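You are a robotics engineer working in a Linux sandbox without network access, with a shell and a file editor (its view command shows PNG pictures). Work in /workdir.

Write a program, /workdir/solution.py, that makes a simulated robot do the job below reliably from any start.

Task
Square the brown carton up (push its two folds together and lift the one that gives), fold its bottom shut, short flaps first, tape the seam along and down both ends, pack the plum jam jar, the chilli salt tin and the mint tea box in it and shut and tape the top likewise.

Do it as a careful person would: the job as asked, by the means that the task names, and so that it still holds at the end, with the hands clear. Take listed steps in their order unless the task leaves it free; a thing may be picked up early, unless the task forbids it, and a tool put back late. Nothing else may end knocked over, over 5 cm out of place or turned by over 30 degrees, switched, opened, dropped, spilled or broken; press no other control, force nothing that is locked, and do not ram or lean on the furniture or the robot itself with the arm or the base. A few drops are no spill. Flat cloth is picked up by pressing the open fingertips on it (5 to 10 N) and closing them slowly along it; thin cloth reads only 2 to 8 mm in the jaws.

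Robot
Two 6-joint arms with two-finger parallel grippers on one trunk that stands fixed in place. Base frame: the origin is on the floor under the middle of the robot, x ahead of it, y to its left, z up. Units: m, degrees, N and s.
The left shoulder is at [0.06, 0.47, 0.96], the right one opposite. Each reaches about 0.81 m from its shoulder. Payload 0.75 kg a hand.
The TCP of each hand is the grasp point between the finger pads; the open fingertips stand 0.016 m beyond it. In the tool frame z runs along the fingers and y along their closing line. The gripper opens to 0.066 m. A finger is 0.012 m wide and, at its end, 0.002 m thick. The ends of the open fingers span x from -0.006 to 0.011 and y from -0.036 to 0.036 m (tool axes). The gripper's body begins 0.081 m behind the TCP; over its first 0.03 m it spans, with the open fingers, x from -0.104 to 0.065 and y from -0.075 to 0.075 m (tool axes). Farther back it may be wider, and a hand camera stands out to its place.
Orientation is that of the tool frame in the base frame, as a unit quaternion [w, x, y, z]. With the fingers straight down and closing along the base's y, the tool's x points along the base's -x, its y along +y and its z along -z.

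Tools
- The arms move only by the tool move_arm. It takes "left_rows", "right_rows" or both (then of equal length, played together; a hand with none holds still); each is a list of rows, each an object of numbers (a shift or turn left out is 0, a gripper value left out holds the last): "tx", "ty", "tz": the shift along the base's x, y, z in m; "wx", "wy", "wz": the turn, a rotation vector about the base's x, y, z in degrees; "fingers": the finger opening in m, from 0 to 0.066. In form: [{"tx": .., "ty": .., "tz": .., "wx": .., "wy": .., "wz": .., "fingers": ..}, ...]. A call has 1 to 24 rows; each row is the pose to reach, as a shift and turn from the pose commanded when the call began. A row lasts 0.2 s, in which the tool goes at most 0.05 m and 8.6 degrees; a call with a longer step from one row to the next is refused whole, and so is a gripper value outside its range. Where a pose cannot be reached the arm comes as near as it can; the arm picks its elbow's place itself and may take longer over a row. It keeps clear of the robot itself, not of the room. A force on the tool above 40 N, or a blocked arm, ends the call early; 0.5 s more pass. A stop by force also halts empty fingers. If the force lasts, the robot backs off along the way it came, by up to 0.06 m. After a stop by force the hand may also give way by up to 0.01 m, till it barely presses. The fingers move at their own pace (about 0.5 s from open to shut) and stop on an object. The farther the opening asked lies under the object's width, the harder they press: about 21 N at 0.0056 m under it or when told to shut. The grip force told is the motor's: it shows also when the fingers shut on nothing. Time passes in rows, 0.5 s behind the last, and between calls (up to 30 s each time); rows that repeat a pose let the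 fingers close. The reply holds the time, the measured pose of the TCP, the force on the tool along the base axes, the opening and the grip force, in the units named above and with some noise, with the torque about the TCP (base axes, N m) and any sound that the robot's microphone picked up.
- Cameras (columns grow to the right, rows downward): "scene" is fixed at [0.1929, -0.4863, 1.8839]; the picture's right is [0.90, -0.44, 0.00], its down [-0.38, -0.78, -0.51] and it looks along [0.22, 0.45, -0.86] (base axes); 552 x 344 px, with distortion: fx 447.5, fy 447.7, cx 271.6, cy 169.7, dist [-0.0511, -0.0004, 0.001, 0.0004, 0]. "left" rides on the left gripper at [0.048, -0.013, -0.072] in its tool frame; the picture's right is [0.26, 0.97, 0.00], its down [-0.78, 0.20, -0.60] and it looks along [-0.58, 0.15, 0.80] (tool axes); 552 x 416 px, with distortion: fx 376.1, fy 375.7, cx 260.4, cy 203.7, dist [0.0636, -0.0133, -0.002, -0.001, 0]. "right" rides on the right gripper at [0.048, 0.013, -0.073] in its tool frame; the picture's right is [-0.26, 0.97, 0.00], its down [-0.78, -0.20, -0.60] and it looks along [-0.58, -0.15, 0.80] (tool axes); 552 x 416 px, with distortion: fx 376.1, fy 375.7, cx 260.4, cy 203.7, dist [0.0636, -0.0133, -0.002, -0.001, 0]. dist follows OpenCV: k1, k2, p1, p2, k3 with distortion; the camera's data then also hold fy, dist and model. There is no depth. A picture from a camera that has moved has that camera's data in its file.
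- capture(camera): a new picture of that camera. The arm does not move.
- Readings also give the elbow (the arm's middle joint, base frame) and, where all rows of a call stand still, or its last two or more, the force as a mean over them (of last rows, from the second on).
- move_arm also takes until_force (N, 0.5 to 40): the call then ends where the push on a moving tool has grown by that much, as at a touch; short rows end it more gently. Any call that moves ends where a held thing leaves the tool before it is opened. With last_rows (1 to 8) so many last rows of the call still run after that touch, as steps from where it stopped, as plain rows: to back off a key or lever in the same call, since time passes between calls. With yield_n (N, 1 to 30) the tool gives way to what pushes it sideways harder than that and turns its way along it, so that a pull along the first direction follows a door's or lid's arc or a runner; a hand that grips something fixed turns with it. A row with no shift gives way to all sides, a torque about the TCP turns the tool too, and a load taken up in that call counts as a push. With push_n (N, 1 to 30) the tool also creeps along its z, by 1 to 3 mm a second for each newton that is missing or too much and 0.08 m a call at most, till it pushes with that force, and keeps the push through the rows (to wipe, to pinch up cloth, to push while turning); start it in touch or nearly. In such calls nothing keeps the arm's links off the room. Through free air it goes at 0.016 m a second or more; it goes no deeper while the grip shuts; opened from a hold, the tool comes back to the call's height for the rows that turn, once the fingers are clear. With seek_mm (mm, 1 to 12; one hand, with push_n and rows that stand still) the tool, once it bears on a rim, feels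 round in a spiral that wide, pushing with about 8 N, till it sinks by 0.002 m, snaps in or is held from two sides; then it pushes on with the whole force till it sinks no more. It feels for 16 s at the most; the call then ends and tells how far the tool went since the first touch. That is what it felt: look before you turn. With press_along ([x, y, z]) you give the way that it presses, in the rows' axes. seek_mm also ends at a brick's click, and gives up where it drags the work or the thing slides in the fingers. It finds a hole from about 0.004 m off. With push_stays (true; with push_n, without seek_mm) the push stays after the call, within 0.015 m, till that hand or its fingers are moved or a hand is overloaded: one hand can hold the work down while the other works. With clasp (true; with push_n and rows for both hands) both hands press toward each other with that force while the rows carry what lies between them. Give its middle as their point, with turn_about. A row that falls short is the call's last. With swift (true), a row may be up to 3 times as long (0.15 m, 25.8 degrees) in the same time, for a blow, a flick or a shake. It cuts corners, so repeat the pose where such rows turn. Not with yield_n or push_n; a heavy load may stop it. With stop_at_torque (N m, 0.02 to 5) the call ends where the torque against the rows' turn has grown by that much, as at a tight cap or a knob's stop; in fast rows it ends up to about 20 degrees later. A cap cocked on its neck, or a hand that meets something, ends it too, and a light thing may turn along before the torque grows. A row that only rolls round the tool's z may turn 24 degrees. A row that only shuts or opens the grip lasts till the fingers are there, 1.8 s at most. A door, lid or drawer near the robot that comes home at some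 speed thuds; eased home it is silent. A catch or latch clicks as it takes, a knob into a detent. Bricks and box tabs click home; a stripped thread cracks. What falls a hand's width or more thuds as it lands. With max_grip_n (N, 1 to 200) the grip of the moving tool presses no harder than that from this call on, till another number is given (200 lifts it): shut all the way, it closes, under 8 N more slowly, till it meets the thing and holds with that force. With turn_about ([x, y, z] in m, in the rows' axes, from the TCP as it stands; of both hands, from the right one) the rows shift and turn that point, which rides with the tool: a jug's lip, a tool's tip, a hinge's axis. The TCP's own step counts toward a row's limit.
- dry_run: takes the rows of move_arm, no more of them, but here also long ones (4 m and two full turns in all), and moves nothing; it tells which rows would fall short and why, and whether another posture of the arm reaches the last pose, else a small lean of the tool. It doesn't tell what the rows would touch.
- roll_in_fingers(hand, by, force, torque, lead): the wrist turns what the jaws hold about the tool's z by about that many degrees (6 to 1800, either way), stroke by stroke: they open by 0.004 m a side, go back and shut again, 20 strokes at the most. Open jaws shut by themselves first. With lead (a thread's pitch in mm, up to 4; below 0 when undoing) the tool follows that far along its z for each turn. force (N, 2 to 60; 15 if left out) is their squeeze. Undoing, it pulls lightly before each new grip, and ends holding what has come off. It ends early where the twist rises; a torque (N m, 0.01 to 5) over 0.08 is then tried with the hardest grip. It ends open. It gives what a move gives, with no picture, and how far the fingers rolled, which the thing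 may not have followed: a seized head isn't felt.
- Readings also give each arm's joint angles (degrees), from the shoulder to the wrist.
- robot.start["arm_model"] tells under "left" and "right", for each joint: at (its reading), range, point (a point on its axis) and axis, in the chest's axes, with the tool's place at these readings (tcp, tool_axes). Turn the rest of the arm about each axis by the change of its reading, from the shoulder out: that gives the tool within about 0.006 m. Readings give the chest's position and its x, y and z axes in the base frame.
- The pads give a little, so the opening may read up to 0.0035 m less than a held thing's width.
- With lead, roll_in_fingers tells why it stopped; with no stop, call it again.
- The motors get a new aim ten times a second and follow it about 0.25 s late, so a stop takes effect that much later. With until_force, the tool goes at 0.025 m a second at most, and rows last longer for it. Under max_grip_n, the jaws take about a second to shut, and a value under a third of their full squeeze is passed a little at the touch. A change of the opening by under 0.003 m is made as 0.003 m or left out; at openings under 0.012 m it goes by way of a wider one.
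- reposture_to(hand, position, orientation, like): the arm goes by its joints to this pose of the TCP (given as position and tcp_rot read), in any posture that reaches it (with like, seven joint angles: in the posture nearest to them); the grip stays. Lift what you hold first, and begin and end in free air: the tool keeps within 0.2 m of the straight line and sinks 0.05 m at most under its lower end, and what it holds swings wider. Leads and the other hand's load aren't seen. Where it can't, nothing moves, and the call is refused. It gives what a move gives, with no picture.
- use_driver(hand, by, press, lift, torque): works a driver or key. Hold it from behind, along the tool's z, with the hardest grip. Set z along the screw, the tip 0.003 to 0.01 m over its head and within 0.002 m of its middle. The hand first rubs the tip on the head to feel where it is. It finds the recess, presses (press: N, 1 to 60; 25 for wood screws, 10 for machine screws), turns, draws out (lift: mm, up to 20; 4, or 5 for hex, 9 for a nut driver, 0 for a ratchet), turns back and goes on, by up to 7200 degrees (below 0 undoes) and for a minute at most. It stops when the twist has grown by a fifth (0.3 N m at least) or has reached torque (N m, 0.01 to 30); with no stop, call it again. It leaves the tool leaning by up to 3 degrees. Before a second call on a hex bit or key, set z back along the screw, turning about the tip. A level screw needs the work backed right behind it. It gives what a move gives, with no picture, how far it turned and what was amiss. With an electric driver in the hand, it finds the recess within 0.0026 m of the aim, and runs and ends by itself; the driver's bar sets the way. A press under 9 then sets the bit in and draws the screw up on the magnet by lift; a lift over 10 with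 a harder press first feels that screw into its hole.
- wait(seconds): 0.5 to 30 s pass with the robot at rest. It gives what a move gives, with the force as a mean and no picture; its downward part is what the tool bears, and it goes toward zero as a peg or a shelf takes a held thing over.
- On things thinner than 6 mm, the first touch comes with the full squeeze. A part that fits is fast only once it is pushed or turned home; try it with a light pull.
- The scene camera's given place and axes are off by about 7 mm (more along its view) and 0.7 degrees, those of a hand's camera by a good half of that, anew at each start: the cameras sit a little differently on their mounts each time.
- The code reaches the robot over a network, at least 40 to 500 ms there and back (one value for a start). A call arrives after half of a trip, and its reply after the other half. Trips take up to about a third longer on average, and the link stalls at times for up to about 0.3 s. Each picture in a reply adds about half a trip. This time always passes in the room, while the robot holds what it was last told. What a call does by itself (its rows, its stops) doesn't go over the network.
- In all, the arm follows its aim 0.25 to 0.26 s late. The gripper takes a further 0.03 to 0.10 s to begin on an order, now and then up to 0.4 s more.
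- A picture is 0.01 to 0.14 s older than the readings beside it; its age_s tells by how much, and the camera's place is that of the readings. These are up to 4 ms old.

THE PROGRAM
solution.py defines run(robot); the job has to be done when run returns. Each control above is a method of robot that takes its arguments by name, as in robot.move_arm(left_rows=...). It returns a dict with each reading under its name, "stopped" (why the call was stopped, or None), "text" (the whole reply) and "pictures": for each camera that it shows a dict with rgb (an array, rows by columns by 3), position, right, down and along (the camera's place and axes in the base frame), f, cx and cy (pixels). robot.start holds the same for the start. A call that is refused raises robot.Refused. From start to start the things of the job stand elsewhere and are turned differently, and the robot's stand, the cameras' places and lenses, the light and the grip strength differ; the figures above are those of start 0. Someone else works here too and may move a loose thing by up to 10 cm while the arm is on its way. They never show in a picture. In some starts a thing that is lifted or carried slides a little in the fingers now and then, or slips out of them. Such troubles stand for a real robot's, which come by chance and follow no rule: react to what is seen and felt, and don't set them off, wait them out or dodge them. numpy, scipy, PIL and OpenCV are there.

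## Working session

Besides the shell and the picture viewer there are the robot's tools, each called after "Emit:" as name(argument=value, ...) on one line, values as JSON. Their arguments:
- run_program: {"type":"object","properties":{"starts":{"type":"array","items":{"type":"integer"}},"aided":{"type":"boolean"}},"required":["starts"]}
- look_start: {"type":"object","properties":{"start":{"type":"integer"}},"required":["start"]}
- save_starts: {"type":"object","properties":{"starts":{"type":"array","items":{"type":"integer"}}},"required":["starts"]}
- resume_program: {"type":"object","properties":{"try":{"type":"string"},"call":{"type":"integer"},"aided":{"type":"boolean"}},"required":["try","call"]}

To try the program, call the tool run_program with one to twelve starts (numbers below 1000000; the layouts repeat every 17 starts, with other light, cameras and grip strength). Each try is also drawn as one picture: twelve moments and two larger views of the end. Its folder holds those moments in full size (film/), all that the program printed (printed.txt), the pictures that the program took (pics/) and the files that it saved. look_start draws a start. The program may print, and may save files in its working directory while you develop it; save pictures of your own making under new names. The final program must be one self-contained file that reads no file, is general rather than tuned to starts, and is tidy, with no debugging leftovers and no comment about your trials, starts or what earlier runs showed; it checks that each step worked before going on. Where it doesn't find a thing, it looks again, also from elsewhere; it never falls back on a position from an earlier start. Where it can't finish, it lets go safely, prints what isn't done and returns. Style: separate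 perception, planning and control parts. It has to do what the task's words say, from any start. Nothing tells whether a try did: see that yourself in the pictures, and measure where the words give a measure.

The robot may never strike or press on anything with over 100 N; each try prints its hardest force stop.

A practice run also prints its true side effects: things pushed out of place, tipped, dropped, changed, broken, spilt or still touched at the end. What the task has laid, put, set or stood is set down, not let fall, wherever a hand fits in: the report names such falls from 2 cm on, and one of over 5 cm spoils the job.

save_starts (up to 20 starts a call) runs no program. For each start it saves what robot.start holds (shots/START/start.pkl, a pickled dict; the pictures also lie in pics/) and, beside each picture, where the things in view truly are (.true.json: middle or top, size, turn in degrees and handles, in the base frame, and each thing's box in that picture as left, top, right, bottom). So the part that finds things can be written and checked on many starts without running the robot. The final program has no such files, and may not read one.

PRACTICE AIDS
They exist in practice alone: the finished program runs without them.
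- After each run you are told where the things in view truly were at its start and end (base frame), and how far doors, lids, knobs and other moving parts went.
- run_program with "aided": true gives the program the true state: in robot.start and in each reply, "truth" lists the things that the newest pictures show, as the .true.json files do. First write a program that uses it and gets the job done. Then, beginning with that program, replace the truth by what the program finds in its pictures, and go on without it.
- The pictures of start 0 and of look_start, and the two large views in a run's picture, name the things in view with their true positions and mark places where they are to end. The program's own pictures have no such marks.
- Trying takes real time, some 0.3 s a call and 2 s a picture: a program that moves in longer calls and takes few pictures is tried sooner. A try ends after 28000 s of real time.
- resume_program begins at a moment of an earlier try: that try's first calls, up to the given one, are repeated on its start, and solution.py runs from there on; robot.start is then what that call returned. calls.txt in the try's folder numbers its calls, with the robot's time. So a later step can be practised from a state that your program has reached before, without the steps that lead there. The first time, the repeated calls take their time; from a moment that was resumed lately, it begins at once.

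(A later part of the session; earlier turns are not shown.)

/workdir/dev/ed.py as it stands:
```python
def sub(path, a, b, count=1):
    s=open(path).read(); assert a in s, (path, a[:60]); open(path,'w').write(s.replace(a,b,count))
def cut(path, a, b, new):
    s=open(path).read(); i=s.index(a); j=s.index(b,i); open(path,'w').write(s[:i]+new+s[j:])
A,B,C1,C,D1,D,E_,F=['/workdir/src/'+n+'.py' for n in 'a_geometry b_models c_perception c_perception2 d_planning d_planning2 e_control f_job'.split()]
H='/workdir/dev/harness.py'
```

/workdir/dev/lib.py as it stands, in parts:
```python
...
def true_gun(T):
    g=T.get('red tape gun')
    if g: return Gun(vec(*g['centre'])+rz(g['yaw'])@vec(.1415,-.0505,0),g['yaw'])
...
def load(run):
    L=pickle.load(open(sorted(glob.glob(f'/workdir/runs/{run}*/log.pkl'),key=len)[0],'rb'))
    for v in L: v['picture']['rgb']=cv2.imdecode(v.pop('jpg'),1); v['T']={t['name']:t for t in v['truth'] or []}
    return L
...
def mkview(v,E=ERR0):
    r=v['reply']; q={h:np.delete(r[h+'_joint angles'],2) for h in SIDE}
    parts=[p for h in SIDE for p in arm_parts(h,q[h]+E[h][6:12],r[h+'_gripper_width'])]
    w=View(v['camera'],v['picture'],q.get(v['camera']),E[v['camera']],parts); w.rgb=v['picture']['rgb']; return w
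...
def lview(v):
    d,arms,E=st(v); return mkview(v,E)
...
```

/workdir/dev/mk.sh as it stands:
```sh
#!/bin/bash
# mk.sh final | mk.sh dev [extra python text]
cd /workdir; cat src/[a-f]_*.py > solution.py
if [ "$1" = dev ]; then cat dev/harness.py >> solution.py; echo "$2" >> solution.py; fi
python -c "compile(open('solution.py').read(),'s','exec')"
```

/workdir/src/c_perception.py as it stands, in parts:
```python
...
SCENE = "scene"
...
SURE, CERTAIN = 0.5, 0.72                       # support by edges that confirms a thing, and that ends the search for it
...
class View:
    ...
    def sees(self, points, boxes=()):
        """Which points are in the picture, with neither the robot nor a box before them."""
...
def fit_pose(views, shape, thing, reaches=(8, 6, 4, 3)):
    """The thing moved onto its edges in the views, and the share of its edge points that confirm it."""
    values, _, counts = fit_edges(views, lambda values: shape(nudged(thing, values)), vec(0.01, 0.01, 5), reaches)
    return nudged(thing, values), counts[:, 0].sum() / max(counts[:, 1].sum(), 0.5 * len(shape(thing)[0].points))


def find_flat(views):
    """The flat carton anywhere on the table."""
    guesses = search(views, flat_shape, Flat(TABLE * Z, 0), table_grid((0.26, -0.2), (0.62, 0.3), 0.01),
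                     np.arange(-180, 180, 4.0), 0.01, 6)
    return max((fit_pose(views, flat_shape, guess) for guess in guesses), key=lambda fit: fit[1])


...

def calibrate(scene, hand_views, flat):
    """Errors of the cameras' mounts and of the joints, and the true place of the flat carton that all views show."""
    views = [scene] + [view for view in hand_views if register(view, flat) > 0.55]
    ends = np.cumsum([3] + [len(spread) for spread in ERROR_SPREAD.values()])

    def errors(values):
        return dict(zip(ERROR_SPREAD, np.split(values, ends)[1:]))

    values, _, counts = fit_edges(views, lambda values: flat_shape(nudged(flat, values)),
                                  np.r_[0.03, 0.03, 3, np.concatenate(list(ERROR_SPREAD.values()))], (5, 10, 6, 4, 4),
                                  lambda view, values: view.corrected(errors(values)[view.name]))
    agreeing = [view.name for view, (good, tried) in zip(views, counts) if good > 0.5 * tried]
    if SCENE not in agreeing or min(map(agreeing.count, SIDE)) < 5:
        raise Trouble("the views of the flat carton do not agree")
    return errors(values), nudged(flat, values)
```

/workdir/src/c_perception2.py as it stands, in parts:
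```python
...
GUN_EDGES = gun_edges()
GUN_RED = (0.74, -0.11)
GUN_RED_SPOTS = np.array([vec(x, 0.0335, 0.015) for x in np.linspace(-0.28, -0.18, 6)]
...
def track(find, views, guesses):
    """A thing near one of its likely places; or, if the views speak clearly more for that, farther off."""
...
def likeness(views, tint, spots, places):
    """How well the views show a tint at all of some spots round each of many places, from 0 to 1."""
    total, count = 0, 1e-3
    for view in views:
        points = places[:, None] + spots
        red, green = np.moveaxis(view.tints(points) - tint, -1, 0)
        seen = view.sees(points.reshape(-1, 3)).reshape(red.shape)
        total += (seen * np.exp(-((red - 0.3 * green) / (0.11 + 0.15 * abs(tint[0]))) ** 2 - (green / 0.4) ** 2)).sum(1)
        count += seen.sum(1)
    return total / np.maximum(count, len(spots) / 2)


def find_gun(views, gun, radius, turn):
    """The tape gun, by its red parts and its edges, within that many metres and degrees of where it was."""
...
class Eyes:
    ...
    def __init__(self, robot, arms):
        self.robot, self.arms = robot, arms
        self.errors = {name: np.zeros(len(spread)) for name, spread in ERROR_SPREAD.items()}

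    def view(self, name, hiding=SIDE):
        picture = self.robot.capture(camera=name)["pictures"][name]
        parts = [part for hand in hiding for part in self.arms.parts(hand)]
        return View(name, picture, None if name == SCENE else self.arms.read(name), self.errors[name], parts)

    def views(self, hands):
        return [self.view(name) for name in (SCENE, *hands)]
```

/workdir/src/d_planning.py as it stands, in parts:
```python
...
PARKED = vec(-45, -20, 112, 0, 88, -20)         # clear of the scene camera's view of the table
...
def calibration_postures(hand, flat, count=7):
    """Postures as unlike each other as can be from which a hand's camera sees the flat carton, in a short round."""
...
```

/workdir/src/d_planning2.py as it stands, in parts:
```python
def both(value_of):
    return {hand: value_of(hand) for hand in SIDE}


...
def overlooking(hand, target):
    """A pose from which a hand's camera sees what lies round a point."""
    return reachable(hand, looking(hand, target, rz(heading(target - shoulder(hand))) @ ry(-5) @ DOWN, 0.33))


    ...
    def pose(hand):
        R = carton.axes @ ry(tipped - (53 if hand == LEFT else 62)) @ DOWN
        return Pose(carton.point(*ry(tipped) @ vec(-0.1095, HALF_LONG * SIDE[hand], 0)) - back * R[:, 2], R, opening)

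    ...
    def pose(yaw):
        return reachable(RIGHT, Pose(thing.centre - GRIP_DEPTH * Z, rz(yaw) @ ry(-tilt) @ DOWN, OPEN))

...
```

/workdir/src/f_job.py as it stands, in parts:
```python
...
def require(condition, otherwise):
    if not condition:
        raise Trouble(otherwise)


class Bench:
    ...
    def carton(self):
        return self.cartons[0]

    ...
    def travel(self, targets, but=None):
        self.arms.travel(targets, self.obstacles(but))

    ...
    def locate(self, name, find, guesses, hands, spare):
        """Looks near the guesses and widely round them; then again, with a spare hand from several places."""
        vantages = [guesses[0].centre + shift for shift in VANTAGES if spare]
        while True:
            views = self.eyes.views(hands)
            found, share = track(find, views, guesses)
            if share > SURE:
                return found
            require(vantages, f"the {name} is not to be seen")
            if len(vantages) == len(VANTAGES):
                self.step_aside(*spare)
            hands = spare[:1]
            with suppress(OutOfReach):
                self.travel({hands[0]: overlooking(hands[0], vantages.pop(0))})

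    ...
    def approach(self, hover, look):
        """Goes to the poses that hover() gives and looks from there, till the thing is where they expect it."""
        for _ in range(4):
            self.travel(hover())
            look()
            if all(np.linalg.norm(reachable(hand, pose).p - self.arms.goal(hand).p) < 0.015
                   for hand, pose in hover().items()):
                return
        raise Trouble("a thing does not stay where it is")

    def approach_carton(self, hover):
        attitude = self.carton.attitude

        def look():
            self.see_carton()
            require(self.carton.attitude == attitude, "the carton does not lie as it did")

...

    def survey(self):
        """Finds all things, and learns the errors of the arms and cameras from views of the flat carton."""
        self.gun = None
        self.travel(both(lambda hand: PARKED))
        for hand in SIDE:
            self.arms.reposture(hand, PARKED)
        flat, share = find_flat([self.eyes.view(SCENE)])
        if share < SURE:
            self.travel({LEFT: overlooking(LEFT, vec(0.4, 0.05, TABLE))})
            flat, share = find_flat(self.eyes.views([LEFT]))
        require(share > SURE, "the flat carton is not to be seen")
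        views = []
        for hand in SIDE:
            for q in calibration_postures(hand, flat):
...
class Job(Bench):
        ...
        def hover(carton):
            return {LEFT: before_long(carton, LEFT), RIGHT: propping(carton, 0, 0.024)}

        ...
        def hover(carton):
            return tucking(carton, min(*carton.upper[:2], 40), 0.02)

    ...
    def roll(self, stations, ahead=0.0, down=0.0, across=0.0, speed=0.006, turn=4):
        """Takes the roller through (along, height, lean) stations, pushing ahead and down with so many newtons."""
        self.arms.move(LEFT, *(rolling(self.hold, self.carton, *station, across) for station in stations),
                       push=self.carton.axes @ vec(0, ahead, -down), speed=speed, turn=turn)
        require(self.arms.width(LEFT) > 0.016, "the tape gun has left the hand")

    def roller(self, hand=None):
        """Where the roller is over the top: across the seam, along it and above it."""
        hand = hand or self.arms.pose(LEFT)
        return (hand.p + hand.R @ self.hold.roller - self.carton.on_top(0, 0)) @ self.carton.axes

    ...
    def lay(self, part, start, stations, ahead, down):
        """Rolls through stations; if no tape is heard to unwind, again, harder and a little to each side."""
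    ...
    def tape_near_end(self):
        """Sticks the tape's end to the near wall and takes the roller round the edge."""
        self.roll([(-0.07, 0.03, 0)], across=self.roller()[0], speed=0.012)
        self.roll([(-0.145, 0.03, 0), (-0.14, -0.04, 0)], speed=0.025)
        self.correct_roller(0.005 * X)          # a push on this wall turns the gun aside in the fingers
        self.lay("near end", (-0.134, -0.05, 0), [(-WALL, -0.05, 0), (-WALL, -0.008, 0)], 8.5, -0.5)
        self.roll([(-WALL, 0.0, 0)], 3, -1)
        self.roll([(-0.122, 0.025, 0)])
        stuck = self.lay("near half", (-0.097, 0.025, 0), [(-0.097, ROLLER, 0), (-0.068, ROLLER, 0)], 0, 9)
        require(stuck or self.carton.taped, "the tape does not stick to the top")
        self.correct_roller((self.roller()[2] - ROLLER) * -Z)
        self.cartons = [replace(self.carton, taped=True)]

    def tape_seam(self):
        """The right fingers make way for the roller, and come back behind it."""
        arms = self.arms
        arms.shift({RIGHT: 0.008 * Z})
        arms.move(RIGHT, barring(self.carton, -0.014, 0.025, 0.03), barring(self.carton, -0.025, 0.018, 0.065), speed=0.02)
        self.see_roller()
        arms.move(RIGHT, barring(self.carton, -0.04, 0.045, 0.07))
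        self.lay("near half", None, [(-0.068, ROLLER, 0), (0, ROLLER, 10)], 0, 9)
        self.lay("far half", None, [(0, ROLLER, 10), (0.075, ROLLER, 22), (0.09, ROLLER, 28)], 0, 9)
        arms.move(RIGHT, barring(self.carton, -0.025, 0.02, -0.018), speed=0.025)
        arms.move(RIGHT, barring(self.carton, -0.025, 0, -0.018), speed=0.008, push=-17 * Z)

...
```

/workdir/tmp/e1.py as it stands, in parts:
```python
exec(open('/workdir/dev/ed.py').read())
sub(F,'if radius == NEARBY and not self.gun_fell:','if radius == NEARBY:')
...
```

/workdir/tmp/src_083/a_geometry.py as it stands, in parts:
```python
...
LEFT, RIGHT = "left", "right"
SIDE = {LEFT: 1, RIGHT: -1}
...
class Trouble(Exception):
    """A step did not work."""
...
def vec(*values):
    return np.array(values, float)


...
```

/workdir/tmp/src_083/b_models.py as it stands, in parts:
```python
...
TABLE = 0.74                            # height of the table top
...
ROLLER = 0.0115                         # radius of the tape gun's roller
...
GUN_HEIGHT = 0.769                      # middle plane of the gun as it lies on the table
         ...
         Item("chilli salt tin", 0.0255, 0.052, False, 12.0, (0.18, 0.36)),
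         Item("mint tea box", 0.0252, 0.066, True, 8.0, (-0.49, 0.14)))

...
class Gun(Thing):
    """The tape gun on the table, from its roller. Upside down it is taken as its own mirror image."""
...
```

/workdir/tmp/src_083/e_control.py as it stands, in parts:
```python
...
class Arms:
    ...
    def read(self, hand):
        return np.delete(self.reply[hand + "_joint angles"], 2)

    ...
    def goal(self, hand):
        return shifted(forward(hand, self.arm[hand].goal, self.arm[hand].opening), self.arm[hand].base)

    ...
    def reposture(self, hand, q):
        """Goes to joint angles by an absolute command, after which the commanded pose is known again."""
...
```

```bash
cd /workdir && cat > /tmp/e.py <<'E'
exec(open('dev/ed.py').read())
sub(C,"GUN_RED = (0.74, -0.11)","GUN_RED = (0.65, -0.13)")
sub(C,"(0.11 + 0.15 * abs(tint[0]))","(0.11 + 0.8 * tint[0] ** 2)")
sub(B,"(-0.49, 0.14)","(-0.45, 0.12)")
sub(C,"for name in (SCENE, *hands)]","for name in (*self.fixed, *hands)]")
sub(C,"        self.robot, self.arms = robot, arms\n","        self.robot, self.arms = robot, arms\n        self.fixed = [SCENE]            # the fixed cameras with a useful view of the table\n")
sub(C1,"def calibrate(scene, hand_views, flat):","def calibrate(fixed_views, hand_views, flat):")
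sub(C1,"views = [scene] + [view","views = fixed_views + [view")
sub(C1,"if SCENE not in agreeing or min","if agreeing.count(SCENE) < len(fixed_views) or min")
cut(F,"    def survey(self):","        for hand in SIDE:\n            self.arms.set_errors",'''    def see_flat(self):
        """Finds the flat carton. The scene camera is not used again if it misses what a hand's camera sees."""
        self.eyes.fixed = [SCENE]
        flat, share = find_flat(self.eyes.views(()))
        if share < CERTAIN:
            self.travel({LEFT: overlooking(LEFT, vec(0.42, 0.05, TABLE))})
            seen, sure = find_flat([self.eyes.view(LEFT)])
            if sure > share and (share < SURE or np.linalg.norm(seen.centre - flat.centre) > 0.06):
                flat, share, self.eyes.fixed = seen, sure, []
        require(share > SURE, "the flat carton is not to be seen")
        return flat

    def survey(self):
        """Finds all things, and learns the errors of the arms and cameras from views of the flat carton."""
        self.gun = None
        self.travel(both(lambda hand: PARKED))
        for hand in SIDE:
            self.arms.reposture(hand, PARKED)
        flat, views = self.see_flat(), []
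        for hand in SIDE:
            for q in calibration_postures(hand, flat):
                self.travel({hand: q})
                views.append(self.eyes.view(hand))
            self.travel({hand: PARKED})
        fixed = self.eyes.views(())
        if fixed:
            again, share = fit_pose(fixed, flat_shape, flat)
            require(share > SURE and np.linalg.norm(again.centre - flat.centre) < 0.003, "the carton has been moved")
        self.eyes.errors, flat = calibrate(fixed, views, flat)
''')
sub(F,"""            found, share = track(find, views, guesses)
""","""            found, share = track(find, views, guesses) if views else (None, 0)
""")
cut(F,"        for _ in range(4):\n            self.travel(hover())",'        raise Trouble("a thing does not stay','''        for _ in range(4):
            aims = hover()
            self.travel(aims)
            arrived = both(self.arms.goal)
            look()
            if all(np.linalg.norm(pose.p - aims[hand].p) < 0.015 for hand, pose in hover().items()):
                if any(np.linalg.norm(self.arms.goal(hand).p - arrived[hand].p) > 0.001 for hand in aims):
                    self.travel(hover())
                return
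''')
sub(F,"""        stuck = self.lay("near half", (-0.097, 0.025, 0), [(-0.097, ROLLER, 0), (-0.068, ROLLER, 0)], 0, 9)
        require(stuck or self.carton.taped, "the tape does not stick to the top")
""","""        stuck = False
        for along in (-0.095, -0.087, -0.079):
            stuck |= self.lay("near half", (along, 0.025, 0), [(along, ROLLER, 0), (-0.068, ROLLER, 0)], 0, 9)
            if self.roller()[1] > -0.092:
                break
            self.roll([(-0.105, 0.03, 0)])      # the roller has caught on the edge
        require(self.roller()[1] > -0.092, "the roller does not get onto the top")
        require(stuck or self.carton.taped, "the tape does not stick to the top")
""")
sub(F,"""        self.lay("far half", None,""","""        require(self.roller()[2] > -0.002, "the roller has left the top")
        self.lay("far half", None,""")
E
python /tmp/e.py; cat > /tmp/a.py <<'E'
exec(open('dev/lib.py').read())
for d in sorted(glob.glob('runs/08[34]_start*')):
    L=load(d.split('/')[-1]); print(d[-3:],round(find_flat([mkview(L[0])])[1],2),end='; ')
L=load('084_start170')
for i in (21,23):
    w=lview(L[i]); t=time.time(); print(find_gun([lview(L[i-1]),w],Gun(vec(0.58, 0.32, GUN_HEIGHT), 0),.28,60),true_gun(L[i]['T']),time.time()-t)
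E
OMP_NUM_THREADS=1 python /tmp/a.py; grep -h "lay roll n1[0-9]" runs/08[34]*/dev.txt | grep -o "roller \[[-0-9]* -\?[0-9]* -\?[0-9]*\]" | awk '{gsub(/[\[\]]/,""); if ($3>-20 && $3<-2) print $4}' | sort -n | uniq -c | tr '\n' ';'
```

```text
t10 0.9; t11 0.95; t12 0.87; t13 0.9; t14 0.9; t16 0.98; rt5 0.95; rt8 0.78; 170 0.86; 174 0.96; 175 0.9; 178 0.86; 180 0.99; 181 0.9; 182 0.97; 183 0.7; 184 0.52; 186 0.94; (Gun(centre=array([0.642, 0.348, 0.769]), yaw=np.float64(0.14963079495879583), flipped=False), np.float64(0.9478260869565217)) Gun(centre=array([0.647, 0.35 , 0.769]), yaw=0.0, flipped=False) 0.8245115280151367
(Gun(centre=array([0.642, 0.348, 0.769]), yaw=np.float64(0.04282954430874497), flipped=False), np.float64(0.9565217391304348)) Gun(centre=array([0.647, 0.35 , 0.769]), yaw=0.0, flipped=False) 0.9968507289886475
      2 -12;      1 -9;     12 11;     12 12;      3 13;
```

```bash
cd /workdir && dev/mk.sh dev "" && timeout 500 python dev/m1.py 9 2 2>&1 | tail -5
```

```text
9 t [4, 63, 91, 231, 270, 303, 323, 343, 364, 513, 513, 518] calls 266 cpu 15 {'take_gun/t:cartonr': -2, 'grip_handle:gunl': -1, 'take_gun:cartonr': -2, 'take_gun:backl': 6, 'lay:hands': 2, 'tape_near_end:hands': 3, 'tape_seam:hands': 9, 'release_handle:gunl': 10, 'turn_over:jointl': 7, 'turn_over:deckr': 5, 'set_down:cartonr': -2, 'shut_top:hands': 12, 'put_gun:backl': 7}
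2 t [5, 65, 93, 232, 271, 304, 324, 345, 368, 517, 517, 521] calls 266 cpu 15 {'lay_out:jointr': 8, 'feel_table:thingsr': 8, 'take_gun/t:cartonr': -2, 'grip_handle:gunl': -2, 'take_gun:cartonr': -2, 'lay:hands': 2, 'tape_near_end:hands': 3, 'tape_seam:hands': 9, 'release_handle:gunl': 10, 'turn_over:jointl': 7, 'turn_over:deckr': 5, 'set_down:cartonr': -1, 'shut_top:hands': 12}
```

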